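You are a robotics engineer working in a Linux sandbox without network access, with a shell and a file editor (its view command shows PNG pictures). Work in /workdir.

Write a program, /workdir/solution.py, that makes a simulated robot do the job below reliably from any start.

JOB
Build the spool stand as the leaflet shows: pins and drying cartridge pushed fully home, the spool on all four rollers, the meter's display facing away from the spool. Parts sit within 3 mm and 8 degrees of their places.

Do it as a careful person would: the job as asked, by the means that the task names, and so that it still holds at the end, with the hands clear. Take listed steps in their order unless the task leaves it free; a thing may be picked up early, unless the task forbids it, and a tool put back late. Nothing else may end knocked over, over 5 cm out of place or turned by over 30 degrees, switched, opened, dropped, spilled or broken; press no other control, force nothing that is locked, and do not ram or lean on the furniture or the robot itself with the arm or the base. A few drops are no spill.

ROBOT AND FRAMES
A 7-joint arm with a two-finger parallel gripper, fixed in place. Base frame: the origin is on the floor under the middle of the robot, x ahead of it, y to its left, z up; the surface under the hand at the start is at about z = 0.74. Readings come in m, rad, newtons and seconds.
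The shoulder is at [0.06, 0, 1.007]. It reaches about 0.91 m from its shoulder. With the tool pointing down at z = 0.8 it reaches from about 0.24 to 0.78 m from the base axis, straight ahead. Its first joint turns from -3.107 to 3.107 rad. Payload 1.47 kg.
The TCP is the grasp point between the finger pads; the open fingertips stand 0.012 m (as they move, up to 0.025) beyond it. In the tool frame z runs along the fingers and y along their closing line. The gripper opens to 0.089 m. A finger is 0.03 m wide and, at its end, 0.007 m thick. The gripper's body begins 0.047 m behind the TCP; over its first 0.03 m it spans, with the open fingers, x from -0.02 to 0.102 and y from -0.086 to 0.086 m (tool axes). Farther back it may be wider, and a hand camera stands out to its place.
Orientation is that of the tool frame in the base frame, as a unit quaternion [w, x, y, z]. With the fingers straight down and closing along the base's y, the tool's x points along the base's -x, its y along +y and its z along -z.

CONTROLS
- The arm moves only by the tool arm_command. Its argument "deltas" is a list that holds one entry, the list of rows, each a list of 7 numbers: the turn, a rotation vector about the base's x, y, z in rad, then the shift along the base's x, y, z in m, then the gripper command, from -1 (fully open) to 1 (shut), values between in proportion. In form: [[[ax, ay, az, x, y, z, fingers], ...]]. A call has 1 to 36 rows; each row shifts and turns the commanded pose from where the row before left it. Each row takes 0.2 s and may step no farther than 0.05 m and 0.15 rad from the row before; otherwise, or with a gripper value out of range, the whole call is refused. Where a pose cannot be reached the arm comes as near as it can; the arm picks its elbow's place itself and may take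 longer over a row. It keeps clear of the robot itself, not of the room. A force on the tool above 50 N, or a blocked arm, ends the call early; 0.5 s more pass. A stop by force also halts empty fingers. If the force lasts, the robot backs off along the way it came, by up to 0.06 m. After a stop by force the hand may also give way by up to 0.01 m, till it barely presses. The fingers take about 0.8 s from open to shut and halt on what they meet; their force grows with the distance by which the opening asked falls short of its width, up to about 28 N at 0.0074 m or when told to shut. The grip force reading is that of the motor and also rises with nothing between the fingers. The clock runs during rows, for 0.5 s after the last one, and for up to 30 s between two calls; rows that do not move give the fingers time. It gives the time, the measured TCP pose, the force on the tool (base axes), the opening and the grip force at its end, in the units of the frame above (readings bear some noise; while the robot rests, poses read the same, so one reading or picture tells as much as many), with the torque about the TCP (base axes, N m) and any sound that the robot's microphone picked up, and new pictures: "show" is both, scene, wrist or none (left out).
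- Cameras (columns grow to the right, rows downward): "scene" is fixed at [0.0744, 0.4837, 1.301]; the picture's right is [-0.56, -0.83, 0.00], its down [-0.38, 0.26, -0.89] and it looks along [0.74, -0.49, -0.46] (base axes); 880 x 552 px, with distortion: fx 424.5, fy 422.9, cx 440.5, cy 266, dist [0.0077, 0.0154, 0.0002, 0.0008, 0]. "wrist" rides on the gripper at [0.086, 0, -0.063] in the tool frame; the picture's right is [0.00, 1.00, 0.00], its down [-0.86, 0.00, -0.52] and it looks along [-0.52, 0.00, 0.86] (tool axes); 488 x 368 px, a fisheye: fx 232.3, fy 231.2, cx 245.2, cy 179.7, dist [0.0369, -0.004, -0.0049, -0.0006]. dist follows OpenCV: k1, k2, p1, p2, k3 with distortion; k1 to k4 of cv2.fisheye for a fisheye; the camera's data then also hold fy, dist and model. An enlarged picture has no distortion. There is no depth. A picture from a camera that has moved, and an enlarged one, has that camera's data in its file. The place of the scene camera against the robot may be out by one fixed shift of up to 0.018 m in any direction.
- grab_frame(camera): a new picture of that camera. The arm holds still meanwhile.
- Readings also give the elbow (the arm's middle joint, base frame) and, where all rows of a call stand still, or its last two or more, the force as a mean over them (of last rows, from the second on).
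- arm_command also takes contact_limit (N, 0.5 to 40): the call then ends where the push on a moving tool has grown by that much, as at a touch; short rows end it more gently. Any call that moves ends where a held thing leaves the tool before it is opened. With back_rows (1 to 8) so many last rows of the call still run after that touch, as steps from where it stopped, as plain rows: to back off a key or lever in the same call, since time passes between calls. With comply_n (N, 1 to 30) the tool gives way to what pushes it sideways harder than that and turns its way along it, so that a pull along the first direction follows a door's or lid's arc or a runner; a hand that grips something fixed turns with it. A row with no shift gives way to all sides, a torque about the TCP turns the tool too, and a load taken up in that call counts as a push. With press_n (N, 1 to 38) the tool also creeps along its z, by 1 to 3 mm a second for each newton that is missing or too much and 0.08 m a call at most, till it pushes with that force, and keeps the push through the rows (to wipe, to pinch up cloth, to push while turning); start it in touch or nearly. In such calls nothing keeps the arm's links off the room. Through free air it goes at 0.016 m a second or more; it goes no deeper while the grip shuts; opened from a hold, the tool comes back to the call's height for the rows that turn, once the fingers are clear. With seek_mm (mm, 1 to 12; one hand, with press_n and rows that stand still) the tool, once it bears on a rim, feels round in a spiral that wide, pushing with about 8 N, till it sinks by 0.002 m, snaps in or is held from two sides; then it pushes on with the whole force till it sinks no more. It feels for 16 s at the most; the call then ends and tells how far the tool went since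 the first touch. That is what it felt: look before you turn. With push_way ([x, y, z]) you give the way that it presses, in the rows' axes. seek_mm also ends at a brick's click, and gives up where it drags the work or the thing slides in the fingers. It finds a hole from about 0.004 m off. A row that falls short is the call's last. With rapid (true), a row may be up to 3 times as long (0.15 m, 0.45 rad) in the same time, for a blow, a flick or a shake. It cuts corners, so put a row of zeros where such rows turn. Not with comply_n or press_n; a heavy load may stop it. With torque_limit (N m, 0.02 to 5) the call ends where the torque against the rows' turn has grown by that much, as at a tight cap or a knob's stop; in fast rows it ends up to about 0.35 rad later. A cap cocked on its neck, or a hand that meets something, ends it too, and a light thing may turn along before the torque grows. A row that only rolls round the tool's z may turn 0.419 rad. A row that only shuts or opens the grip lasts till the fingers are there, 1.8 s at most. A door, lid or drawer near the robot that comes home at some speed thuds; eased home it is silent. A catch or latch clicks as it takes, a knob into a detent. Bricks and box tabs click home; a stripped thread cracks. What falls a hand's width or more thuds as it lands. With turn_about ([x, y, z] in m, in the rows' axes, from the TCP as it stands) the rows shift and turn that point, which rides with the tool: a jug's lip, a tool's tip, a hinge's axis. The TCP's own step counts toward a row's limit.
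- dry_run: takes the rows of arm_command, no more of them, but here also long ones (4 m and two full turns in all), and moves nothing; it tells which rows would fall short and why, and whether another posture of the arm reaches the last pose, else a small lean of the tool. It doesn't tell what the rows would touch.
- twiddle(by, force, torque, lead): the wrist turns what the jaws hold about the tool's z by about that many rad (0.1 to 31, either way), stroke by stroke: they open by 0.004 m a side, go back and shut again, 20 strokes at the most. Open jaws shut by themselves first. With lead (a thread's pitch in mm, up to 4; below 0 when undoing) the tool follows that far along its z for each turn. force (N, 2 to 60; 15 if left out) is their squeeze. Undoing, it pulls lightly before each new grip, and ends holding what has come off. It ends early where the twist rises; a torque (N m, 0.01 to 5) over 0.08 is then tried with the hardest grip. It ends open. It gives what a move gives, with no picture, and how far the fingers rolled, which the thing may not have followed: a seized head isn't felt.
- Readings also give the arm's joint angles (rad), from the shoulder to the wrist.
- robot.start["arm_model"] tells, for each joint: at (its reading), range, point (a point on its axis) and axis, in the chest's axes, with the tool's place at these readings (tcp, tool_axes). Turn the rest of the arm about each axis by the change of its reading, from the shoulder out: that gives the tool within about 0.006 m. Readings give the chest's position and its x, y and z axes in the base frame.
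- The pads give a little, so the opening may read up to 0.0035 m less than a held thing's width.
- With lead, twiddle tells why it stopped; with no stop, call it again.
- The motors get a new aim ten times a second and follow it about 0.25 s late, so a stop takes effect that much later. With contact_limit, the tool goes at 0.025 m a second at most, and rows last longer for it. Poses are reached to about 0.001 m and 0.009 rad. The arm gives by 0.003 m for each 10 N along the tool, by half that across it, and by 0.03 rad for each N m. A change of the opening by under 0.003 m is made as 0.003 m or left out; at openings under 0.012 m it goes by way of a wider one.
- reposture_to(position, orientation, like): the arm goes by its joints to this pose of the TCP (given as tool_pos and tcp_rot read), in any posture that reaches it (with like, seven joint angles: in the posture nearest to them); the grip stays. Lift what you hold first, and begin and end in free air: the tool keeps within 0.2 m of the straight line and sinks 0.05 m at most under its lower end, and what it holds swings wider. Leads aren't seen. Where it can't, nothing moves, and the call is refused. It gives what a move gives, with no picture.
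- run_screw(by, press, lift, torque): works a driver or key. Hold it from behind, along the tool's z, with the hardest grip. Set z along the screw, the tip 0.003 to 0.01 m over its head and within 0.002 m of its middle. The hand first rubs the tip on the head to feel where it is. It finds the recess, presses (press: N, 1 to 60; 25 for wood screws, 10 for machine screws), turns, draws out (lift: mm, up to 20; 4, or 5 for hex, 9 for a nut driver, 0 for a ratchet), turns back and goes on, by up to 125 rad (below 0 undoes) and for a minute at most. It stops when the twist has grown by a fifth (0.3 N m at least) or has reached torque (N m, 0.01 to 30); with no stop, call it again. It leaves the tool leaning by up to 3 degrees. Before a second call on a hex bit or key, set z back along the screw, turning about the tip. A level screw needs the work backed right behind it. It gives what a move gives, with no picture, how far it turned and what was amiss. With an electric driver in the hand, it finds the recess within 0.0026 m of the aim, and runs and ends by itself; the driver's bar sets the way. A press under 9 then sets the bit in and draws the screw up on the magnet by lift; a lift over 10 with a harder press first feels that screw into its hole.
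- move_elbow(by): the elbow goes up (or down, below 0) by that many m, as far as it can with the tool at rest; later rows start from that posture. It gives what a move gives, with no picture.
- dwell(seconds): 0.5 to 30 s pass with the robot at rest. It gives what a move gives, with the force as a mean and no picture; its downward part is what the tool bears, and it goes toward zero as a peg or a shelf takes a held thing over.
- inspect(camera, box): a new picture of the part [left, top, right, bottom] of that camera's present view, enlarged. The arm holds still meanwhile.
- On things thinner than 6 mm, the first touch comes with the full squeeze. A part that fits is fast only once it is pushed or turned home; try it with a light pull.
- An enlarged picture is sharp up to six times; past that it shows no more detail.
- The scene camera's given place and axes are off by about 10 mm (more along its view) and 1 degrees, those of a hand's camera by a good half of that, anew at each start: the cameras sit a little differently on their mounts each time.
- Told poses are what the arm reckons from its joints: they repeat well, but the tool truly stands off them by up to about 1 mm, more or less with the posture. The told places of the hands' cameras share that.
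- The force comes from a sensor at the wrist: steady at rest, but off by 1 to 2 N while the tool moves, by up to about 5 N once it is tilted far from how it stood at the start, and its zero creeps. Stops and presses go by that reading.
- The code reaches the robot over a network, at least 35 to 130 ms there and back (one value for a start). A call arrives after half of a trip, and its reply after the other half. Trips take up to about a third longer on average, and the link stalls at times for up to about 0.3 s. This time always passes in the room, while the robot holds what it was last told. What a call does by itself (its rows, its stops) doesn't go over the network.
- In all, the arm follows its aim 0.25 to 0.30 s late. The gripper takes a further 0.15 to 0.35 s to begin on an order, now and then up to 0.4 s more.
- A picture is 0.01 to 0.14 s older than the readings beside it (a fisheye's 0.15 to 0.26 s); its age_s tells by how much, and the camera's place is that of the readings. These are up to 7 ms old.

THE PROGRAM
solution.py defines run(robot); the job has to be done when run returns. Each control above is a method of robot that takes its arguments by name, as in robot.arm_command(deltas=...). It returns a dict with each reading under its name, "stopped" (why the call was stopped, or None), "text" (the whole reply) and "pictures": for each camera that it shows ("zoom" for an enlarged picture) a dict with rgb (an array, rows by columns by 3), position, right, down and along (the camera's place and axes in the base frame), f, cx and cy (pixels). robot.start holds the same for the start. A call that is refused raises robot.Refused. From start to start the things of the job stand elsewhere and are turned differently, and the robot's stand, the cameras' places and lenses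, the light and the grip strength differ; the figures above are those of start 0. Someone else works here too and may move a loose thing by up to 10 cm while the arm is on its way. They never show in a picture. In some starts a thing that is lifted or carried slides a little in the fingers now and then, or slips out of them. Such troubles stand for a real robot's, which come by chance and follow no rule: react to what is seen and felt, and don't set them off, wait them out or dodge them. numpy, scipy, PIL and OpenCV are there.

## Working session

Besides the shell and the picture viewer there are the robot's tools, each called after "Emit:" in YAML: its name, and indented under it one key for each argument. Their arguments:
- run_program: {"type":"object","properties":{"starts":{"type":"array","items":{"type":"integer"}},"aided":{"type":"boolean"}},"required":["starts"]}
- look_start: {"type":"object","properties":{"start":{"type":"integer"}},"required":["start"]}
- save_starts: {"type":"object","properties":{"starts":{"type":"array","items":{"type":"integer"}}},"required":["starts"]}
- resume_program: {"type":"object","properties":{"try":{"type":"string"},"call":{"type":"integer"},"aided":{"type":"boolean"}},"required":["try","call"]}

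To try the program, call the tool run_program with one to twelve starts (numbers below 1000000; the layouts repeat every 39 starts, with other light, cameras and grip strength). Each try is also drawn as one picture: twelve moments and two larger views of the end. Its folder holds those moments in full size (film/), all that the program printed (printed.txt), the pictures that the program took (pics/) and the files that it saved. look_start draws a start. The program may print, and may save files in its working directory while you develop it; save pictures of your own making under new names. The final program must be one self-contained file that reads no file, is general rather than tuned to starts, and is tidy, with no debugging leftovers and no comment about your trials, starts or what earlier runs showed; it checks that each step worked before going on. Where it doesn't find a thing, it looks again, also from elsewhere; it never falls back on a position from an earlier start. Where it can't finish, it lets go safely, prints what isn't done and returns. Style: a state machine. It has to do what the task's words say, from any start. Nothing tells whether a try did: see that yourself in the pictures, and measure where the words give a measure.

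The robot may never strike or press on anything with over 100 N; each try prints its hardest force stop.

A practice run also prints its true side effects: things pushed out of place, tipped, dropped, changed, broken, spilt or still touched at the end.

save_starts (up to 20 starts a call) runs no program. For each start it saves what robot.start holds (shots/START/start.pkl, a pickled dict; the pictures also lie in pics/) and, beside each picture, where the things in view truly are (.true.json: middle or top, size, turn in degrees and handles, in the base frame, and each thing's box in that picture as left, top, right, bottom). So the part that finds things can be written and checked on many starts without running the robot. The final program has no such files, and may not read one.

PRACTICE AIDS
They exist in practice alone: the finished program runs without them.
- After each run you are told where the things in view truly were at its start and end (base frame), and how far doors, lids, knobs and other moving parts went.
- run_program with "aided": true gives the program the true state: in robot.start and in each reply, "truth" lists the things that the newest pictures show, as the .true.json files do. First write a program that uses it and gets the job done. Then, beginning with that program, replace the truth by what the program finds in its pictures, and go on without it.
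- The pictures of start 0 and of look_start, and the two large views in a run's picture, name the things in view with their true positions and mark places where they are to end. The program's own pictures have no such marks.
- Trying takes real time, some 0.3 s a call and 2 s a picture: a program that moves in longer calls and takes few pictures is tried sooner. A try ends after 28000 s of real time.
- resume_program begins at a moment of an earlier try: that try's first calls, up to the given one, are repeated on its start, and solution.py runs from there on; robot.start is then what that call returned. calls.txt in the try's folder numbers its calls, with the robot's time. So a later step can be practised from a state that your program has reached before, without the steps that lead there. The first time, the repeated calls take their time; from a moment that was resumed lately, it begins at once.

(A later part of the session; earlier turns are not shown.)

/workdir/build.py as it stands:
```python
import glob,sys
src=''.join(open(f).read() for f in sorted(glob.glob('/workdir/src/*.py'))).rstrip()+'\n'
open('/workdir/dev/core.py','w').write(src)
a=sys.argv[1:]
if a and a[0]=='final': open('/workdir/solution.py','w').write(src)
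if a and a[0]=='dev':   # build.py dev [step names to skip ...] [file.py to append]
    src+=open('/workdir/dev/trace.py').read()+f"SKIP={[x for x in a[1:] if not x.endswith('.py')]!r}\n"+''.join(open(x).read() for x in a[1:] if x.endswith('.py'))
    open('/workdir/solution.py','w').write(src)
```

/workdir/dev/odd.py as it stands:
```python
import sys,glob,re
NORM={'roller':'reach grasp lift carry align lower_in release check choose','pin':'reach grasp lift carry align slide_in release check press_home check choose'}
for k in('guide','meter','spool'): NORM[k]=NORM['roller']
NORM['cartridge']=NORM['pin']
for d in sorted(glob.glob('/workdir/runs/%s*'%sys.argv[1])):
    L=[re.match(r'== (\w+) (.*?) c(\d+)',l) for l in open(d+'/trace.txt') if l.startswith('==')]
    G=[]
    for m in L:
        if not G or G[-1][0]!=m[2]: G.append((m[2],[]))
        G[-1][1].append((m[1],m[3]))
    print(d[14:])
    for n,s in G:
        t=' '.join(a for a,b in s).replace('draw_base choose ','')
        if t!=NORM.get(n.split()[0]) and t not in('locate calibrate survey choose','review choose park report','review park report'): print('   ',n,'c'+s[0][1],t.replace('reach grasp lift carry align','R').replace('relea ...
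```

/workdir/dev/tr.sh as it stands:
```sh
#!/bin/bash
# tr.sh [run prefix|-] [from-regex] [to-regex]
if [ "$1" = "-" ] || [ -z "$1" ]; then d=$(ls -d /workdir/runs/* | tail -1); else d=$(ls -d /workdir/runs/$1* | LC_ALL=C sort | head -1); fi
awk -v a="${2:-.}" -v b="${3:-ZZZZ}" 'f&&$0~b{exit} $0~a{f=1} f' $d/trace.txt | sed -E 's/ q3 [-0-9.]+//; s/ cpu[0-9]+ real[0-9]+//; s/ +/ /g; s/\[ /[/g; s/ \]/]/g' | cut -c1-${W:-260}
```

Emit:
run_program:
  starts: [426,429,430,431,432,433,434,435,436,437,438,439]

```text
start 426: the program ran to its end; ended at 1136 s after 475 calls; force stops 0; side effects: none; picture: runs/050_start426/film.png
truly, at the start (base frame, m): roller stand base middle [0.527, 0.385, 0.766], turned 139.0 degrees; orange roller middle [0.358, 0.497, 0.764], turned 80.0 degrees; yellow axle pin middle [0.29, 0.51, 0.764], turned 169.0 degrees; orange roller middle [0.368, 0.552, 0.764], turned 80.0 degrees; yellow axle pin middle [0.3, 0.565, 0.764], turned 169.0 degrees; orange roller middle [0.528, 0.21, 0.764], turned 47.0 degrees; yellow axle pin middle [0.579, 0.163, 0.764], turned 137.0 degrees; orange roller middle [0.566, 0.251, 0.764], turned 47.0 degrees; yellow axle pin middle [0.617, 0.204, 0.764], turned 137.0 degrees; small red spool middle [0.505, 0.6, 0.828], turned -80.0 degrees; white drying cartridge middle [0.724, 0.421, 0.776], turned 146.0 degrees; green filament guide middle [0.708, 0.126, 0.782], turned -22.0 degrees; damp meter middle [0.636, 0.13, 0.756], turned -55.0 degrees; roller holder middle [0.324, 0.532, 0.751], turned -11.0 degrees; roller holder middle [0.577, 0.203, 0.751], turned -43.0 degrees; spool chock middle [0.505, 0.6, 0.756], turned -78.0 degrees
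truly, at the end (base frame, m): roller stand base middle [0.527, 0.385, 0.766], turned 138.0 degrees; orange roller middle [0.498, 0.322, 0.783], turned -131.0 degrees; yellow axle pin middle [0.517, 0.414, 0.784], turned 49.0 degrees; orange roller middle [0.469, 0.349, 0.783], turned 170.0 degrees; yellow axle pin middle [0.464, 0.354, 0.784], turned 48.0 degrees; orange roller middle [0.522, 0.409, 0.783], turned 46.0 degrees; yellow axle pin middle [0.557, 0.378, 0.784], turned 49.0 degrees; orange roller middle [0.553, 0.382, 0.783], turned 47.0 degrees; yellow axle pin middle [0.504, 0.318, 0.784], turned -132.0 degrees; small red spool middle [0.51, 0.367, 0.855], turned -132.0 degrees; white drying cartridge middle [0.501, 0.374, 0.856], turned 48.0 degrees; green filament guide middle [0.601, 0.422, 0.789], turned -42.0 degrees; damp meter middle [0.557, 0.461, 0.768], turned 138.0 degrees; spool chock middle [0.505, 0.599, 0.756], turned -78.0 degrees; roller holder middle [0.324, 0.532, 0.751], turned -10.0 degrees; cartridge rest middle [0.72, 0.423, 0.748], turned -34.0 degrees
base yaw 138
The spool stand is built.

start 429: the program ran to its end; ended at 797 s after 397 calls; force stops 0; side effects: none; picture: runs/050_start429/film.png
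truly, at the start (base frame, m): roller stand base middle [0.468, -0.073, 0.766], turned -93.0 degrees; orange roller middle [0.33, 0.058, 0.764], turned 1.0 degrees; yellow axle pin middle [0.329, 0.127, 0.764], turned 91.0 degrees; orange roller middle [0.386, 0.058, 0.764], turned 1.0 degrees; yellow axle pin middle [0.385, 0.127, 0.764], turned 91.0 degrees; orange roller middle [0.331, -0.196, 0.764], turned 2.0 degrees; yellow axle pin middle [0.333, -0.265, 0.764], turned 92.0 degrees; orange roller middle [0.387, -0.194, 0.764], turned 2.0 degrees; yellow axle pin middle [0.389, -0.263, 0.764], turned 92.0 degrees; small red spool middle [0.6, 0.188, 0.828], turned -91.0 degrees; white drying cartridge middle [0.505, -0.227, 0.776], turned 73.0 degrees; green filament guide middle [0.441, -0.385, 0.782], turned -79.0 degrees; damp meter middle [0.6, -0.402, 0.756], turned -148.0 degrees; roller holder middle [0.36, -0.235, 0.751], turned -88.0 degrees; cartridge rest middle [0.506, -0.223, 0.748], turned -107.0 degrees; guide holder middle [0.412, -0.391, 0.746], turned -79.0 degrees
truly, at the end (base frame, m): roller stand base middle [0.469, -0.073, 0.766], turned -92.0 degrees; orange roller middle [0.535, -0.055, 0.783], turned 178.0 degrees; yellow axle pin middle [0.535, -0.048, 0.784], turned -2.0 degrees; orange roller middle [0.454, -0.052, 0.783], turned 177.0 degrees; yellow axle pin middle [0.455, -0.045, 0.784], turned -2.0 degrees; orange roller middle [0.453, -0.093, 0.783], turned 174.0 degrees; small red spool middle [0.494, -0.074, 0.855], turned -3.0 degrees; white drying cartridge middle [0.493, -0.086, 0.854], turned -3.0 degrees; green filament guide middle [0.393, -0.041, 0.789], turned -92.0 degrees; damp meter middle [0.391, -0.099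, 0.768], turned -92.0 degrees; roller holder middle [0.359, 0.098, 0.751], turned -89.0 degrees; spool chock middle [0.6, 0.188, 0.756], turned -88.0 degrees; roller holder middle [0.359, -0.235, 0.751], turned -88.0 degrees; leaflet middle [0.82, 0.047, 0.873], turned -92.0 degrees
The spool slipped out of the fingers.
base yaw -93
The spool stand is built.

start 430: the program ran to its end; ended at 774 s after 383 calls; force stops 0; side effects: none; picture: runs/050_start430/film.png
truly, at the start (base frame, m): roller stand base middle [0.447, 0.416, 0.766], turned -146.0 degrees; orange roller middle [0.183, 0.373, 0.764], turned 40.0 degrees; yellow axle pin middle [0.139, 0.426, 0.764], turned 129.0 degrees; orange roller middle [0.226, 0.408, 0.764], turned 40.0 degrees; yellow axle pin middle [0.183, 0.462, 0.764], turned 129.0 degrees; orange roller middle [0.408, 0.129, 0.764], turned 64.0 degrees; yellow axle pin middle [0.471, 0.1, 0.764], turned 155.0 degrees; orange roller middle [0.432, 0.18, 0.764], turned 64.0 degrees; yellow axle pin middle [0.494, 0.151, 0.764], turned 155.0 degrees; small red spool middle [0.296, 0.619, 0.828], turned -69.0 degrees; white drying cartridge middle [0.537, 0.255, 0.776], turned 134.0 degrees; green filament guide middle [0.686, 0.239, 0.782], turned -7.0 degrees; damp meter middle [0.327, 0.331, 0.756], turned -4.0 degrees; roller holder middle [0.179, 0.421, 0.751], turned -51.0 degrees; spool chock middle [0.296, 0.619, 0.756], turned -66.0 degrees; roller holder middle [0.456, 0.138, 0.751], turned -25.0 degrees
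truly, at the end (base frame, m): roller stand base middle [0.445, 0.416, 0.766], turned -147.0 degrees; orange roller middle [0.42, 0.417, 0.783], turned 124.0 degrees; yellow axle pin middle [0.414, 0.413, 0.784], turned 123.0 degrees; orange roller middle [0.454, 0.44, 0.783], turned 124.0 degrees; yellow axle pin middle [0.46, 0.444, 0.784], turned -56.0 degrees; orange roller middle [0.464, 0.35, 0.783], turned -47.0 degrees; yellow axle pin middle [0.458, 0.346, 0.784], turned 123.0 degrees; orange roller middle [0.498, 0.373, 0.783], turned 124.0 degrees; yellow axle pin middle [0.504, 0.377, 0.784], turned 123.0 degrees; small red spool middle [0.459, 0.395, 0.855], turned 120.0 degrees; white drying cartridge middle [0.45, 0.389, 0.853], turned 120.0 degrees; green filament guide middle [0.428, 0.497, 0.789], turned 34.0 degrees; damp meter middle [0.38, 0.465, 0.768], turned -147.0 degrees; cartridge rest middle [0.533, 0.258, 0.748], turned -46.0 degrees; roller holder middle [0.456, 0.137, 0.751], turned -26.0 degrees; roller holder middle [0.179, 0.421, 0.751], turned -51.0 degrees
base yaw -146
The spool stand is built.

start 431: the program ran to its end; ended at 812 s after 409 calls; force stops 0; side effects: none; picture: runs/050_start431/film.png
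truly, at the start (base frame, m): roller stand base middle [0.32, 0.486, 0.766], turned -44.0 degrees; orange roller middle [0.075, 0.47, 0.764], turned 43.0 degrees; yellow axle pin middle [0.028, 0.52, 0.764], turned 133.0 degrees; orange roller middle [0.116, 0.508, 0.764], turned 43.0 degrees; yellow axle pin middle [0.069, 0.559, 0.764], turned 133.0 degrees; orange roller middle [0.371, 0.234, 0.764], turned 43.0 degrees; yellow axle pin middle [0.418, 0.184, 0.764], turned 133.0 degrees; orange roller middle [0.412, 0.273, 0.764], turned 43.0 degrees; yellow axle pin middle [0.459, 0.222, 0.764], turned 133.0 degrees; small red spool middle [0.244, 0.655, 0.828], turned -47.0 degrees; white drying cartridge middle [0.554, 0.372, 0.776], turned 137.0 degrees; green filament guide middle [0.656, 0.286, 0.782], turned -78.0 degrees; damp meter middle [0.253, 0.28, 0.756], turned 33.0 degrees; roller holder middle [0.069, 0.518, 0.751], turned -47.0 degrees; spool chock middle [0.244, 0.655, 0.756], turned -45.0 degrees
truly, at the end (base frame, m): roller stand base middle [0.257, 0.439, 0.766], turned -42.0 degrees; orange roller middle [0.232, 0.442, 0.783], turned -131.0 degrees; yellow axle pin middle [0.227, 0.447, 0.784], turned -133.0 degrees; orange roller middle [0.286, 0.501, 0.783], turned 47.0 degrees; yellow axle pin middle [0.281, 0.506, 0.784], turned 47.0 degrees; small red spool middle [0.274, 0.458, 0.855], turned 30.0 degrees; white drying cartridge middle [0.283, 0.45, 0.854], turned 14.0 degrees; green filament guide middle [0.183, 0.403, 0.789], turned -43.0 degrees; damp meter middle [0.226, 0.364, 0.768], turned -42.0 degrees; spool chock middle [0.244, 0.655, 0.756], turned -45.0 degrees; roller holder middle [0.069, 0.519, 0.751], turned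 -47.0 degrees; leaflet middle [0.493, 0.747, 0.873], turned -52.0 degrees; roller holder middle [0.419, 0.225, 0.751], turned -47.0 degrees; cartridge rest middle [0.55, 0.375, 0.748], turned -43.0 degrees
base yaw -43
The spool stand is built.

start 432: the program ran to its end; ended at 881 s after 403 calls; force stops 0; side effects: none; picture: runs/050_start432/film.png
truly, at the start (base frame, m): roller stand base middle [0.541, 0.028, 0.766], turned -102.0 degrees; orange roller middle [0.366, 0.205, 0.764], turned -16.0 degrees; yellow axle pin middle [0.385, 0.271, 0.764], turned 73.0 degrees; orange roller middle [0.419, 0.189, 0.764], turned -16.0 degrees; yellow axle pin middle [0.439, 0.255, 0.764], turned 73.0 degrees; orange roller middle [0.332, -0.173, 0.764], turned 14.0 degrees; yellow axle pin middle [0.349, -0.24, 0.764], turned 105.0 degrees; orange roller middle [0.386, -0.159, 0.764], turned 14.0 degrees; yellow axle pin middle [0.403, -0.226, 0.764], turned 105.0 degrees; small red spool middle [0.582, 0.257, 0.828], turned -93.0 degrees; white drying cartridge middle [0.495, -0.222, 0.776], turned 64.0 degrees; green filament guide middle [0.458, -0.374, 0.782], turned -98.0 degrees; damp meter middle [0.577, -0.451, 0.756], turned 62.0 degrees; roller holder middle [0.404, 0.236, 0.751], turned -107.0 degrees; spool chock middle [0.582, 0.257, 0.756], turned -91.0 degrees
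truly, at the end (base frame, m): roller stand base middle [0.539, 0.029, 0.766], turned -101.0 degrees; orange roller middle [0.52, 0.012, 0.783], turned 169.0 degrees; yellow axle pin middle [0.53, 0.058, 0.784], turned -11.0 degrees; orange roller middle [0.529, 0.052, 0.783], turned 169.0 degrees; orange roller middle [0.607, 0.036, 0.783], turned -11.0 degrees; yellow axle pin middle [0.519, 0.005, 0.784], turned 169.0 degrees; yellow axle pin middle [0.608, 0.043, 0.784], turned -11.0 degrees; small red spool middle [0.564, 0.025, 0.855], turned 6.0 degrees; white drying cartridge middle [0.562, 0.013, 0.853], turned -10.0 degrees; green filament guide middle [0.47, 0.073, 0.789], turned 79.0 degrees; damp meter middle [0.458, 0.016, 0.768], turned -101.0 degrees; spool chock middle [0.582, 0.257, 0.756], turned -91.0 degrees; leaflet middle [0.824, -0.013, 0.873], turned -89.0 degrees; roller holder middle [0.404, 0.236, 0.751], turned -107.0 degrees; cartridge rest middle [0.497, -0.218, 0.748], turned -116.0 degrees; roller holder middle [0.368, -0.205, 0.751], turned -76.0 degrees
base yaw -101
The spool stand is built.

start 433: the program ran to its end; ended at 979 s after 445 calls; force stops 0; side effects: none; picture: runs/050_start433/film.png
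truly, at the start (base frame, m): roller stand base middle [0.456, 0.51, 0.766], turned -159.0 degrees; orange roller middle [0.199, 0.446, 0.764], turned 45.0 degrees; yellow axle pin middle [0.151, 0.495, 0.764], turned 135.0 degrees; orange roller middle [0.239, 0.486, 0.764], turned 45.0 degrees; yellow axle pin middle [0.191, 0.535, 0.764], turned 135.0 degrees; orange roller middle [0.464, 0.25, 0.764], turned 56.0 degrees; yellow axle pin middle [0.522, 0.212, 0.764], turned 147.0 degrees; orange roller middle [0.495, 0.297, 0.764], turned 56.0 degrees; yellow axle pin middle [0.553, 0.259, 0.764], turned 147.0 degrees; small red spool middle [0.322, 0.629, 0.828], turned -54.0 degrees; white drying cartridge middle [0.666, 0.38, 0.776], turned 105.0 degrees; green filament guide middle [0.671, 0.169, 0.782], turned -22.0 degrees; damp meter middle [0.289, 0.345, 0.756], turned -134.0 degrees; roller holder middle [0.191, 0.495, 0.751], turned -45.0 degrees
truly, at the end (base frame, m): roller stand base middle [0.435, 0.486, 0.766], turned -160.0 degrees; orange roller middle [0.412, 0.494, 0.783], turned 110.0 degrees; yellow axle pin middle [0.405, 0.491, 0.784], turned -70.0 degrees; orange roller middle [0.45, 0.508, 0.783], turned 111.0 degrees; orange roller middle [0.439, 0.418, 0.783], turned 110.0 degrees; yellow axle pin middle [0.432, 0.416, 0.784], turned 110.0 degrees; small red spool middle [0.444, 0.463, 0.855], turned 111.0 degrees; white drying cartridge middle [0.433, 0.459, 0.853], turned 111.0 degrees; green filament guide middle [0.437, 0.569, 0.789], turned 20.0 degrees; damp meter middle [0.383, 0.549, 0.768], turned -161.0 degrees; spool chock middle [0.322, 0.629, 0.756], turned -51.0 degrees; roller holder middle [0.191, 0.495, 0.751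], turned -45.0 degrees; leaflet middle [0.577, 0.732, 0.873], turned -44.0 degrees; roller holder middle [0.513, 0.251, 0.751], turned -34.0 degrees; cartridge rest middle [0.665, 0.385, 0.748], turned -75.0 degrees
base yaw -160
The spool stand is built.

start 434: the program ran to its end; ended at 782 s after 398 calls; force stops 0; side effects: none; picture: runs/050_start434/film.png
truly, at the start (base frame, m): roller stand base middle [0.471, 0.445, 0.766], turned 47.0 degrees; orange roller middle [0.304, 0.328, 0.764], turned 71.0 degrees; yellow axle pin middle [0.239, 0.351, 0.764], turned 160.0 degrees; orange roller middle [0.323, 0.38, 0.764], turned 71.0 degrees; yellow axle pin middle [0.258, 0.404, 0.764], turned 160.0 degrees; orange roller middle [0.446, 0.194, 0.764], turned 21.0 degrees; yellow axle pin middle [0.472, 0.13, 0.764], turned 112.0 degrees; orange roller middle [0.498, 0.215, 0.764], turned 21.0 degrees; yellow axle pin middle [0.524, 0.151, 0.764], turned 112.0 degrees; small red spool middle [0.325, 0.577, 0.828], turned -21.0 degrees; white drying cartridge middle [0.645, 0.316, 0.776], turned 170.0 degrees; green filament guide middle [0.59, 0.017, 0.782], turned -58.0 degrees; damp meter middle [0.709, 0.16, 0.756], turned 35.0 degrees; roller holder middle [0.276, 0.367, 0.751], turned -20.0 degrees; spool chock middle [0.325, 0.577, 0.756], turned -19.0 degrees
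truly, at the end (base frame, m): roller stand base middle [0.465, 0.402, 0.766], turned 47.0 degrees; orange roller middle [0.491, 0.406, 0.783], turned -43.0 degrees; yellow axle pin middle [0.399, 0.426, 0.784], turned 138.0 degrees; orange roller middle [0.463, 0.376, 0.783], turned -43.0 degrees; yellow axle pin middle [0.458, 0.371, 0.784], turned 138.0 degrees; yellow axle pin middle [0.436, 0.466, 0.784], turned -43.0 degrees; orange roller middle [0.404, 0.431, 0.783], turned -42.0 degrees; yellow axle pin middle [0.495, 0.411, 0.784], turned -43.0 degrees; small red spool middle [0.448, 0.419, 0.855], turned 145.0 degrees; white drying cartridge middle [0.456, 0.428, 0.853], turned 145.0 degrees; green filament guide middle [0.502, 0.327, 0.789], turned 47.0 degrees; damp meter middle [0.541, 0.37, 0.768], turned 48.0 degrees; roller holder middle [0.487, 0.167, 0.751], turned -69.0 degrees; roller holder middle [0.276, 0.367, 0.751], turned -20.0 degrees; cartridge rest middle [0.641, 0.317, 0.748], turned -10.0 degrees; leaflet middle [0.649, 0.575, 0.873], turned -42.0 degrees
base yaw 46
The spool stand is built.

start 435: the program ran to its end; ended at 742 s after 376 calls; force stops 0; side effects: none; picture: runs/050_start435/film.png
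truly, at the start (base frame, m): roller stand base middle [0.392, 0.346, 0.766], turned 98.0 degrees; orange roller middle [0.207, 0.416, 0.764], turned 74.0 degrees; yellow axle pin middle [0.14, 0.435, 0.764], turned 164.0 degrees; orange roller middle [0.222, 0.47, 0.764], turned 74.0 degrees; yellow axle pin middle [0.156, 0.489, 0.764], turned 164.0 degrees; orange roller middle [0.417, 0.126, 0.764], turned 43.0 degrees; yellow axle pin middle [0.464, 0.076, 0.764], turned 133.0 degrees; orange roller middle [0.458, 0.165, 0.764], turned 43.0 degrees; yellow axle pin middle [0.505, 0.115, 0.764], turned 133.0 degrees; small red spool middle [0.307, 0.59, 0.828], turned -24.0 degrees; white drying cartridge middle [0.597, 0.288, 0.776], turned 117.0 degrees; green filament guide middle [0.697, 0.067, 0.782], turned -32.0 degrees; damp meter middle [0.627, 0.158, 0.756], turned 21.0 degrees; roller holder middle [0.176, 0.454, 0.751], turned -16.0 degrees; spool chock middle [0.307, 0.59, 0.756], turned -21.0 degrees
truly, at the end (base frame, m): roller stand base middle [0.391, 0.346, 0.766], turned 98.0 degrees; orange roller middle [0.404, 0.368, 0.783], turned 7.0 degrees; yellow axle pin middle [0.402, 0.375, 0.784], turned 8.0 degrees; orange roller middle [0.324, 0.357, 0.783], turned -173.0 degrees; yellow axle pin middle [0.323, 0.364, 0.784], turned -172.0 degrees; small red spool middle [0.367, 0.342, 0.855], turned 8.0 degrees; white drying cartridge middle [0.365, 0.353, 0.853], turned 8.0 degrees; green filament guide middle [0.472, 0.327, 0.789], turned 98.0 degrees; damp meter middle [0.464, 0.385, 0.768], turned 98.0 degrees; spool chock middle [0.307, 0.59, 0.756], turned -21.0 degrees; roller holder middle [0.176, 0.453, 0.751], turned -16.0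 degrees; cartridge rest middle [0.595, 0.292, 0.748], turned -63.0 degrees; leaflet middle [0.714, 0.479, 0.873], turned -61.0 degrees; roller holder middle [0.465, 0.117, 0.751], turned -46.0 degrees
base yaw 98
The spool stand is built.

start 436: the program ran to its end; ended at 732 s after 374 calls; force stops 0; side effects: none; picture: runs/050_start436/film.png
truly, at the start (base frame, m): roller stand base middle [0.308, 0.453, 0.766], turned -39.0 degrees; orange roller middle [0.099, 0.475, 0.764], turned 45.0 degrees; yellow axle pin middle [0.05, 0.523, 0.764], turned 135.0 degrees; orange roller middle [0.139, 0.514, 0.764], turned 45.0 degrees; yellow axle pin middle [0.09, 0.563, 0.764], turned 135.0 degrees; orange roller middle [0.387, 0.31, 0.764], turned 48.0 degrees; yellow axle pin middle [0.439, 0.264, 0.764], turned 139.0 degrees; orange roller middle [0.424, 0.352, 0.764], turned 48.0 degrees; yellow axle pin middle [0.476, 0.306, 0.764], turned 139.0 degrees; small red spool middle [0.266, 0.693, 0.828], turned -45.0 degrees; white drying cartridge middle [0.592, 0.412, 0.776], turned 142.0 degrees; green filament guide middle [0.624, 0.314, 0.782], turned -27.0 degrees; damp meter middle [0.509, 0.488, 0.756], turned -135.0 degrees; roller holder middle [0.091, 0.523, 0.751], turned -45.0 degrees
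truly, at the end (base frame, m): roller stand base middle [0.302, 0.449, 0.766], turned -42.0 degrees; orange roller middle [0.276, 0.451, 0.783], turned 48.0 degrees; yellow axle pin middle [0.272, 0.456, 0.784], turned -132.0 degrees; orange roller middle [0.33, 0.511, 0.783], turned -132.0 degrees; yellow axle pin middle [0.325, 0.515, 0.784], turned -132.0 degrees; small red spool middle [0.318, 0.468, 0.855], turned -132.0 degrees; white drying cartridge middle [0.327, 0.46, 0.853], turned -132.0 degrees; green filament guide middle [0.228, 0.411, 0.789], turned 138.0 degrees; damp meter middle [0.271, 0.373, 0.768], turned -42.0 degrees; spool chock middle [0.266, 0.693, 0.756], turned -43.0 degrees; roller holder middle [0.091, 0.523, 0.751], turned -45.0 degrees; leaflet middle [0.523, 0.707, 0.873], turned -45.0 degrees; roller holder middle [0.435, 0.304, 0.751], turned -41.0 degrees; cartridge rest middle [0.588, 0.414, 0.748], turned -38.0 degrees
base yaw -42
The spool stand is built.

start 437: the program ran to its end; ended at 741 s after 372 calls; force stops 0; side effects: none; picture: runs/050_start437/film.png
truly, at the start (base frame, m): roller stand base middle [0.41, 0.387, 0.766], turned -35.0 degrees; orange roller middle [0.248, 0.425, 0.764], turned 50.0 degrees; yellow axle pin middle [0.195, 0.47, 0.764], turned 140.0 degrees; orange roller middle [0.284, 0.468, 0.764], turned 50.0 degrees; yellow axle pin middle [0.231, 0.513, 0.764], turned 140.0 degrees; orange roller middle [0.488, 0.282, 0.764], turned 38.0 degrees; yellow axle pin middle [0.53, 0.227, 0.764], turned 128.0 degrees; orange roller middle [0.532, 0.316, 0.764], turned 38.0 degrees; yellow axle pin middle [0.574, 0.262, 0.764], turned 128.0 degrees; small red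 spool middle [0.341, 0.65, 0.828], turned -15.0 degrees; white drying cartridge middle [0.596, 0.441, 0.776], turned 153.0 degrees; green filament guide middle [0.771, 0.277, 0.782], turned -33.0 degrees; damp meter middle [0.595, 0.172, 0.756], turned 96.0 degrees; roller holder middle [0.534, 0.267, 0.751], turned -52.0 degrees; guide holder middle [0.755, 0.252, 0.746], turned -33.0 degrees
truly, at the end (base frame, m): roller stand base middle [0.41, 0.389, 0.766], turned -35.0 degrees; yellow axle pin middle [0.425, 0.458, 0.784], turned -125.0 degrees; orange roller middle [0.384, 0.389, 0.783], turned 55.0 degrees; yellow axle pin middle [0.379, 0.393, 0.784], turned -126.0 degrees; orange roller middle [0.431, 0.454, 0.783], turned 55.0 degrees; small red spool middle [0.424, 0.41, 0.855], turned -125.0 degrees; white drying cartridge middle [0.434, 0.403, 0.853], turned -125.0 degrees; green filament guide middle [0.341, 0.343, 0.789], turned -35.0 degrees; damp meter middle [0.389, 0.31, 0.768], turned -35.0 degrees; roller holder middle [0.235, 0.473, 0.751], turned -40.0 degrees; spool chock middle [0.341, 0.65, 0.756], turned -12.0 degrees; cartridge rest middle [0.592, 0.443, 0.748], turned -27.0 degrees; roller holder middle [0.534, 0.267, 0.751], turned -52.0 degrees
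base yaw -35
The spool stand is built.

start 438: the program ran to its end; ended at 934 s after 435 calls; force stops 0; side effects: none; picture: runs/050_start438/film.png
truly, at the start (base frame, m): roller stand base middle [0.312, 0.4, 0.766], turned 28.0 degrees; orange roller middle [0.137, 0.502, 0.764], turned 64.0 degrees; yellow axle pin middle [0.076, 0.533, 0.764], turned 153.0 degrees; orange roller middle [0.163, 0.552, 0.764], turned 64.0 degrees; yellow axle pin middle [0.101, 0.583, 0.764], turned 153.0 degrees; orange roller middle [0.374, 0.202, 0.764], turned 47.0 degrees; yellow axle pin middle [0.425, 0.155, 0.764], turned 137.0 degrees; orange roller middle [0.412, 0.243, 0.764], turned 47.0 degrees; yellow axle pin middle [0.463, 0.196, 0.764], turned 137.0 degrees; small red spool middle [0.259, 0.631, 0.828], turned -55.0 degrees; white drying cartridge middle [0.596, 0.42, 0.776], turned 175.0 degrees; green filament guide middle [0.603, 0.144, 0.782], turned -21.0 degrees; damp meter middle [0.535, 0.266, 0.756], turned -123.0 degrees; roller holder middle [0.114, 0.545, 0.751], turned -27.0 degrees; spool chock middle [0.259, 0.631, 0.756], turned -52.0 degrees
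truly, at the end (base frame, m): roller stand base middle [0.31, 0.401, 0.766], turned 28.0 degrees; orange roller middle [0.26, 0.449, 0.783], turned 115.0 degrees; yellow axle pin middle [0.254, 0.445, 0.784], turned -62.0 degrees; orange roller middle [0.335, 0.397, 0.783], turned -66.0 degrees; yellow axle pin middle [0.341, 0.401, 0.784], turned 119.0 degrees; orange roller middle [0.298, 0.378, 0.783], turned -67.0 degrees; yellow axle pin middle [0.293, 0.375, 0.784], turned 118.0 degrees; small red spool middle [0.298, 0.423, 0.855], turned 123.0 degrees; white drying cartridge middle [0.308, 0.429, 0.854], turned -62.0 degrees; green filament guide middle [0.319, 0.319, 0.789], turned 28.0 degrees; damp meter middle [0.371, 0.347, 0.768], turned 29.0 degrees; roller holder middle [0.114, 0.545, 0.751], turned -27.0 degrees; roller holder middle [0.423, 0.196, 0.751], turned -43.0 degrees; spool chock middle [0.259, 0.631, 0.756], turned -52.0 degrees
base yaw 28
The spool stand is built.

start 439: the program ran to its end; ended at 787 s after 377 calls; force stops 0; side effects: none; picture: runs/050_start439/film.png
truly, at the start (base frame, m): roller stand base middle [0.424, 0.453, 0.766], turned -72.0 degrees; orange roller middle [0.204, 0.458, 0.764], turned 41.0 degrees; yellow axle pin middle [0.159, 0.51, 0.764], turned 130.0 degrees; orange roller middle [0.246, 0.494, 0.764], turned 41.0 degrees; yellow axle pin middle [0.202, 0.547, 0.764], turned 130.0 degrees; orange roller middle [0.406, 0.186, 0.764], turned 63.0 degrees; yellow axle pin middle [0.468, 0.154, 0.764], turned 153.0 degrees; orange roller middle [0.432, 0.236, 0.764], turned 63.0 degrees; yellow axle pin middle [0.493, 0.204, 0.764], turned 153.0 degrees; small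 red spool middle [0.326, 0.637, 0.828], turned -41.0 degrees; white drying cartridge middle [0.595, 0.348, 0.776], turned 171.0 degrees; green filament guide middle [0.719, 0.15, 0.782], turned -74.0 degrees; damp meter middle [0.639, 0.215, 0.756], turned 93.0 degrees; roller holder middle [0.199, 0.507, 0.751], turned -50.0 degrees; spool chock middle [0.326, 0.637, 0.756], turned -39.0 degrees; roller holder middle [0.455, 0.193, 0.751], turned -27.0 degrees
truly, at the end (base frame, m): roller stand base middle [0.43, 0.454, 0.766], turned -73.0 degrees; orange roller middle [0.486, 0.493, 0.783], turned 17.0 degrees; yellow axle pin middle [0.484, 0.499, 0.784], turned -163.0 degrees; orange roller middle [0.409, 0.469, 0.783], turned -159.0 degrees; yellow axle pin middle [0.408, 0.476, 0.784], turned 17.0 degrees; small red spool middle [0.454, 0.462, 0.855], turned -163.0 degrees; white drying cartridge middle [0.457, 0.451, 0.853], turned -163.0 degrees; green filament guide middle [0.347, 0.46, 0.789], turned 107.0 degrees; damp meter middle [0.364, 0.405, 0.768], turned -73.0 degrees; spool chock middle [0.326, 0.638, 0.756], turned -38.0 degrees; roller holder middle [0.199, 0.507, 0.751], turned -50.0 degrees; leaflet middle [0.706, 0.574, 0.873], turned -54.0 degrees; cartridge rest middle [0.59, 0.348, 0.748], turned -9.0 degrees; roller holder middle [0.455, 0.193, 0.751], turned -27.0 degrees
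base yaw -72
The spool stand is built.
```

```bash
cd /workdir && cp solution.py dev/sol_050.py && python3 dev/odd.py 050 2>&1 | cut -c1-220 | head -60
```

```text
050_start426
    meter c290 reach grasp lift carry set_down survey choose R lower_in C
    spool c346 R carry align lower_in C
    cartridge c369 R carry align carry align carry align carry set_down survey choose R slide_in P
    None c458 review choose
    cartridge c469 check choose
050_start429
    spool c308 reach grasp lift carry lost survey choose R lower_in C
050_start430
050_start431
    roller 1 c60 draw_base survey choose R lower_in C
050_start432
    roller 2 c75 reach grasp lift carry lost survey choose R lower_in C
    spool c338 R carry align lower_in C
050_start433
    roller 1 c60 draw_base survey choose R lower_in C
    roller 3 c118 R lower_in carry align lower_in C
    roller 4 c150 reach grasp lift carry lost survey choose R lower_in C
050_start434
    roller 1 c62 draw_base survey choose R lower_in C
050_start435
050_start436
050_start437
050_start438
    roller 2 c77 R lower_in carry align lower_in C
    roller 3 c111 R lower_in carry align lower_in C
    None c403 review choose
    cartridge c423 check choose
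050_start439
```

View /workdir/runs/050_start429/film.png

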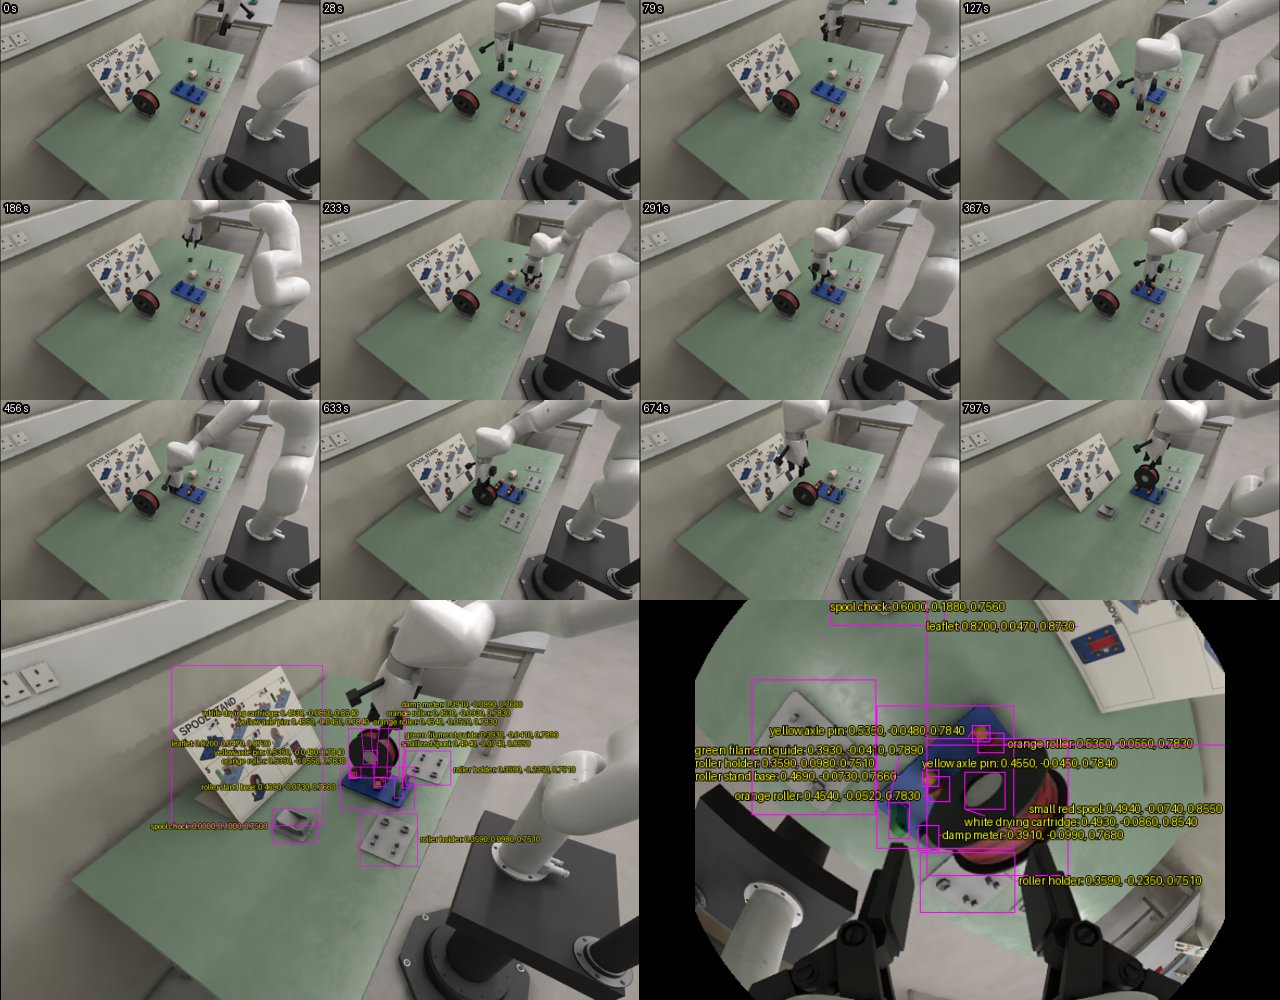

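```bash
cd /workdir && for s in 426 432 433 438; do echo "== $s"; grep -v "^base yaw" runs/050_start$s/printed.txt | tail -5 | cut -c1-200; done; python3 build.py final && wc -l solution.py && grep -n "print(" solution.py && grep -nE "open\(|pickle|truth|trace|TODO|debug|start [0-9]|run 0" solution.py | head; awk 'length>120' solution.py | wc -l; python3 -m pyflakes solution.py 2>&1 | head
```

```text
== 426
The spool stand is built.
== 432
The spool stand is built.
== 433
The spool stand is built.
== 438
The spool stand is built.
2102 solution.py
1537:            print(f"The robot refused a call: {refusal}")
1885:        print(f"The {self.kind.name} slipped out of the fingers.")
2009:            print(f"Fitted: {step.name}, {distance / MM:.1f} mm and {math.degrees(turned):.1f} degrees off.")
2098:        print("Not done: " + ", ".join(missing) + "." if missing else "The spool stand is built.")
881:        T = min((T @ twin for twin in self.twins), key=lambda twin: -np.trace(twin[:3, :3].T @ other[:3, :3]))
0
python3.13: No module named pyflakes
```

```bash
cd /workdir && W=170 dev/tr.sh 050_start426 "cartridge" "zzzz" 2>&1 | grep -vE "^\s*(call|#)" | awk 'NR<=400' | grep -iE "state|align|sight|held|fit|set_down|review|check|press" | tail -70 | cut -c1-170
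```

```text
== slide_in pin 1 c152 held [-23.8 0.6 15.9] [180. 0.8 -179.9]
== release pin 1 c161 held [-23.3 0.7 15.5] [180. 0.8 -180.]
== check pin 1 c163
== press_home pin 1 c164
== check pin 1 c171
Fitted: pin 1, 0.0 mm and 0.2 degrees off.
== lift pin 2 c178 held [24. 0. 15.3] [180. 0. 0.]
== carry pin 2 c180 held [24.3 0.7 15.5] [-180. -0. -0.1]
== align pin 2 c181 held [24.3 0.7 15.5] [-180. -0. -0.1]
== slide_in pin 2 c185 held [24.3 0.8 15.6] [-180. -0.1 -0.1]
== release pin 2 c194 held [25. 0.7 14.9] [180. 0.3 -0.4]
== check pin 2 c196
== press_home pin 2 c197
== check pin 2 c204
Fitted: pin 2, 0.1 mm and 0.1 degrees off.
== lift pin 3 c211 held [24. 0. 15.3] [180. 0. 0.]
== carry pin 3 c213 held [24.3 0.7 15.3] [180. -0.2 -0.]
== align pin 3 c214 held [24.3 0.7 15.3] [180. -0.2 -0.]
== slide_in pin 3 c218 held [24.3 0.8 15.5] [-180. -0.3 -0.2]
== release pin 3 c227 held [24.3 0.8 15.5] [-180. -0.3 -0.2]
== check pin 3 c229
== press_home pin 3 c230
== check pin 3 c237
Fitted: pin 3, 0.1 mm and 0.2 degrees off.
== lift pin 4 c244 held [24. 0. 15.3] [180. 0. 0.]
== carry pin 4 c246 held [24.1 0.7 14.8] [-180. -0.1 -0.1]
== align pin 4 c247 held [24.1 0.7 14.8] [-180. -0.1 -0.1]
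== slide_in pin 4 c251 held [24. 0.8 14.9] [-180. -0. -0.3]
== release pin 4 c260 held [24.1 0.8 15.2] [-180. -1.4 -0.4]
== check pin 4 c262
== press_home pin 4 c263
== check pin 4 c270
Fitted: pin 4, 0.1 mm and 0.2 degrees off.
== lift guide c276 held [0. 0. 37.2] [180. 0. 180.]
== carry guide c278 held [-0.3 0.4 37.] [179. 1.7 180.]
== align guide c280 held [-0.3 0.4 37.] [179. 1.7 180.]
== lower_in guide c284 held [-0.2 0.4 37.] [178.9 1.4 179.9]
== release guide c287 held [-0.8 0.7 37.3] [178.4 1.9 179.6]
== check guide c289
Fitted: guide, 1.0 mm and 0.4 degrees off.
== lift meter c297 held [5.7 -0. 27.9] [180. 45. 0.]
== carry meter c299 held [5.7 0.9 28.9] [-179. 46.5 0.9]
== set_down meter c299 held [5.7 0.9 28.9] [-179. 46.5 0.9]
== lift meter c329 held [-1.6 0. 23.] [180. 15. 180.]
== carry meter c331 held [-1. 0.7 22.5] [179.4 15.2 -179.9]
== align meter c332 held [-1. 0.7 22.5] [179.4 15.2 -179.9]
== lower_in meter c336 held [-0.4 0.9 22.1] [179.2 14.7 -179.9]
== release meter c341 held [-0.5 0.9 22.1] [179.2 14.8 -179.9]
== check meter c343
Fitted: meter, 1.3 mm and 0.5 degrees off.
== lift spool c352 held [-0. 0. 53.7] [-160. 0. -90.]
== carry spool c354 held [-0.3 0.2 53.5] [-160. 0.6 -89.6]
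== align spool c356 held [-0.3 0.2 53.5] [-160. 0.6 -89.6]
== carry spool c357 held [-0.6 0.2 60.6] [-160. 0.3 -89.3]
== align spool c359 held [-0.6 0.2 60.6] [-160. 0.3 -89.3]
== lower_in spool c363 held [-0.7 0.3 60.7] [-160. 0.3 -89.3]
== release spool c366 held [-0.6 0.3 60.9] [-160. 0.2 -89.4]
== check spool c368
Fitted: spool, 1.3 mm and 0.3 degrees off.
== lift cartridge c375 held [-36.8 -0. 23.7] [-150. -7. 180.]
== carry cartridge c377 held [-37. 0.1 23.1] [-150. -6.9 -179.9]
== align cartridge c380 held [-37. 0.1 23.1] [-150. -6.9 -179.9]
== carry cartridge c381 held [-37. 0.1 23.1] [-150. -6.9 -179.9]
== align cartridge c383 held [-37. 0.1 23.1] [-150. -6.9 -179.9]
== carry cartridge c384 held [-37. 0.1 23.1] [-150. -6.9 -179.9]
== align cartridge c386 held [-37. 0.1 23.1] [-150. -6.9 -179.9]
== carry cartridge c387 held [-37. 0.1 23.1] [-150. -6.9 -179.9]
== align cartridge c389 held [-37. 0.1 23.1] [-150. -6.9 -179.9]
== carry cartridge c390 held [-37. 0.1 23.1] [-150. -6.9 -179.9]
== set_down cartridge c390 held [-37. 0.1 23.1] [-150. -6.9 -179.9]
```

```bash
cd /workdir && ls runs/050_start426; cat runs/050_start426/printed.txt | head -30; awk '/== lift cartridge c375/,/== set_down cartridge/' runs/050_start426/trace.txt | cut -c1-200 | head -70
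```

```text
calls.txt
film
film.png
ims.pkl
pics
printed.txt
snaps.pkl
solution.py
trace.txt
views.pkl
base yaw 138
The spool stand is built.
== lift cartridge c375 cpu278 real1576 held [-36.8  -0.   23.7] [-150.   -7.  180.]
  c376 t846 4 [751.5 389.2 811.8] e [ 0.2 -0.7 -0.2] 5 F [0.9, 0.1, -1.2] w24.0/18 q3 0.2 q7 0.8 
   #217 sight_held cartridge [723.9 418.9 795.7] [  0.2  -0.  145.9] d [-0.3 -0.2  0.5  1.7  2.6 -0.7] m0.53 s0.50 c0.42 seen0.63 = 0.71
   #218 sight_held cartridge [721.7 421.5 793.6] [  0.2  -0.7 145.3] d [ -2.5   2.4  -1.5   8.4  12.4 -11.1] m0.75 s0.59 c0.61 seen0.62 = 0.90
   #219 sight_held cartridge [722.8 419.8 795.2] [  0.1  -0.6 145. ] d [  0.8  -1.7   1.4 -43.5 -65.  -68.3] m0.52 s0.68 c0.47 seen0.62 = 0.92
== carry cartridge c377 cpu282 real1583 held [-37.    0.1  23.1] [-150.    -6.9 -179.9]
  c378 t858 32 [434.2 434.3 978.8] e [-0.   0.1  0.4] 8 F [0.2, -0.1, -1.4] w24.0/17 q3 0.7 q7 -1.3 
  c380 t864 4 [434.3 433.8 870.9] e [ 0.1 -0.4 -0.3] 4 F [-0.1, 0.2, -1.0] w24.0/18 q3 0.5 q7 -1.3 
== align cartridge c380 cpu282 real1605 held [-37.    0.1  23.1] [-150.    -6.9 -179.9]
   #220 sight_held cartridge [464.1 407.5 852.2] [ 30.    0.2 -42.1] d [ 0.3 -0.1 -0.1  0.3  0.4 -5.3] m0.46 s0.47 c0.20 seen0.61 = 0.57
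   #221 sight_held cartridge [464.9 406.7 851.5] [ 30.    0.5 -42.8] d [  2.2  -1.9   2.  -42.5 -47.5 -18.4] m0.46 s0.69 c0.26 seen0.62 = 0.82
   #222 sight_held cartridge [464.7 406.9 851.7] [ 30.    0.5 -42.8] d [ 14.4 -12.8   3.7 -66.1 -74.1 -17.9] m0.51 s0.68 c0.25 seen0.62 = 0.81
== carry cartridge c381 cpu287 real1611 held [-37.    0.1  23.1] [-150.    -6.9 -179.9]
  c382 t873 17 [434.2 433.9 978.1] e [-0.  -0.3 -0.3] 4 F [-0.2, 0.0, -1.3] w24.0/18 q3 0.5 q7 -1.4 
  c383 t878 4 [434.3 433.9 871.2] e [ 0.1 -0.3 -0. ] 4 F [0.2, 0.0, -1.1] w24.0/18 q3 0.5 q7 -1.3 
== align cartridge c383 cpu287 real1626 held [-37.    0.1  23.1] [-150.    -6.9 -179.9]
   #223 sight_held cartridge [464.1 407.7 852.5] [ 30.    0.2 -42. ] d [ 0.2 -0.1 -0.  -0.2 -0.2 -4.4] m0.46 s0.49 c0.20 seen0.62 = 0.59
   #224 sight_held cartridge [464.8 406.9 851.9] [ 30.    0.4 -42.8] d [  0.5  -0.4  -2.   26.   29.1 -17.4] m0.52 s0.71 c0.26 seen0.62 = 0.84
   #225 sight_held cartridge [464.9 406.8 851.8] [ 30.    0.6 -42.8] d [  1.1  -0.9  -0.8   5.3   5.9 -18.4] m0.50 s0.70 c0.26 seen0.63 = 0.83
== carry cartridge c384 cpu292 real1632 held [-37.    0.1  23.1] [-150.    -6.9 -179.9]
  c385 t888 17 [434.2 434.3 978.5] e [-0.   0.1  0.1] 4 F [0.0, 0.1, -1.5] w24.0/18 q3 0.5 q7 -1.4 
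  c386 t893 4 [433.8 434.  870.6] e [-0.4 -0.2 -0.6] 4 F [0.2, -0.1, -1.1] w24.0/18 q3 0.5 q7 -1.3 
== align cartridge c386 cpu292 real1648 held [-37.    0.1  23.1] [-150.    -6.9 -179.9]
   #226 sight_held cartridge [463.5 407.8 851.9] [ 30.    0.3 -42. ] d [ 0.2 -0.1 -0.1  1.   1.1 -3.5] m0.45 s0.48 c0.20 seen0.62 = 0.58
   #227 sight_held cartridge [464.4 406.9 851.2] [ 30.    0.7 -42.8] d [  1.6  -1.3   0.6 -17.6 -19.6 -18.1] m0.68 s0.71 c0.26 seen0.63 = 0.84
   #228 sight_held cartridge [464.4 406.9 851.1] [ 30.    0.7 -42.8] d [  1.1  -0.9  -0.8   6.2   6.9 -18.2] m0.48 s0.69 c0.26 seen0.63 = 0.83
== carry cartridge c387 cpu297 real1653 held [-37.    0.1  23.1] [-150.    -6.9 -179.9]
  c388 t902 17 [434.1 434.  978.4] e [-0.1 -0.2 -0. ] 4 F [0.2, -0.1, -1.3] w23.5/18 q3 0.5 q7 -1.4 
  c389 t907 4 [433.9 434.4 871.2] e [-0.3  0.2 -0. ] 4 F [0.1, 0.5, -1.2] w23.5/18 q3 0.5 q7 -1.3 
== align cartridge c389 cpu297 real1670 held [-37.    0.1  23.1] [-150.    -6.9 -179.9]
   #229 sight_held cartridge [463.6 408.2 852.4] [ 30.    0.3 -42. ] d [ 0.2 -0.  -0.1  1.3  1.5 -4. ] m0.44 s0.50 c0.21 seen0.62 = 0.60
   #230 sight_held cartridge [464.4 407.5 851.9] [ 30.    0.6 -42.7] d [  0.5  -0.3  -2.   28.2  31.6 -16.1] m0.50 s0.70 c0.25 seen0.62 = 0.82
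   #231 sight_held cartridge [464.6 407.2 851.5] [ 30.    1.1 -42.8] d [  1.2  -1.   -1.   10.5  11.8 -17.9] m0.49 s0.64 c0.27 seen0.63 = 0.77
== carry cartridge c390 cpu302 real1676 held [-37.    0.1  23.1] [-150.    -6.9 -179.9]
== set_down cartridge c390 cpu302 real1676 held [-37.    0.1  23.1] [-150.    -6.9 -179.9]
```

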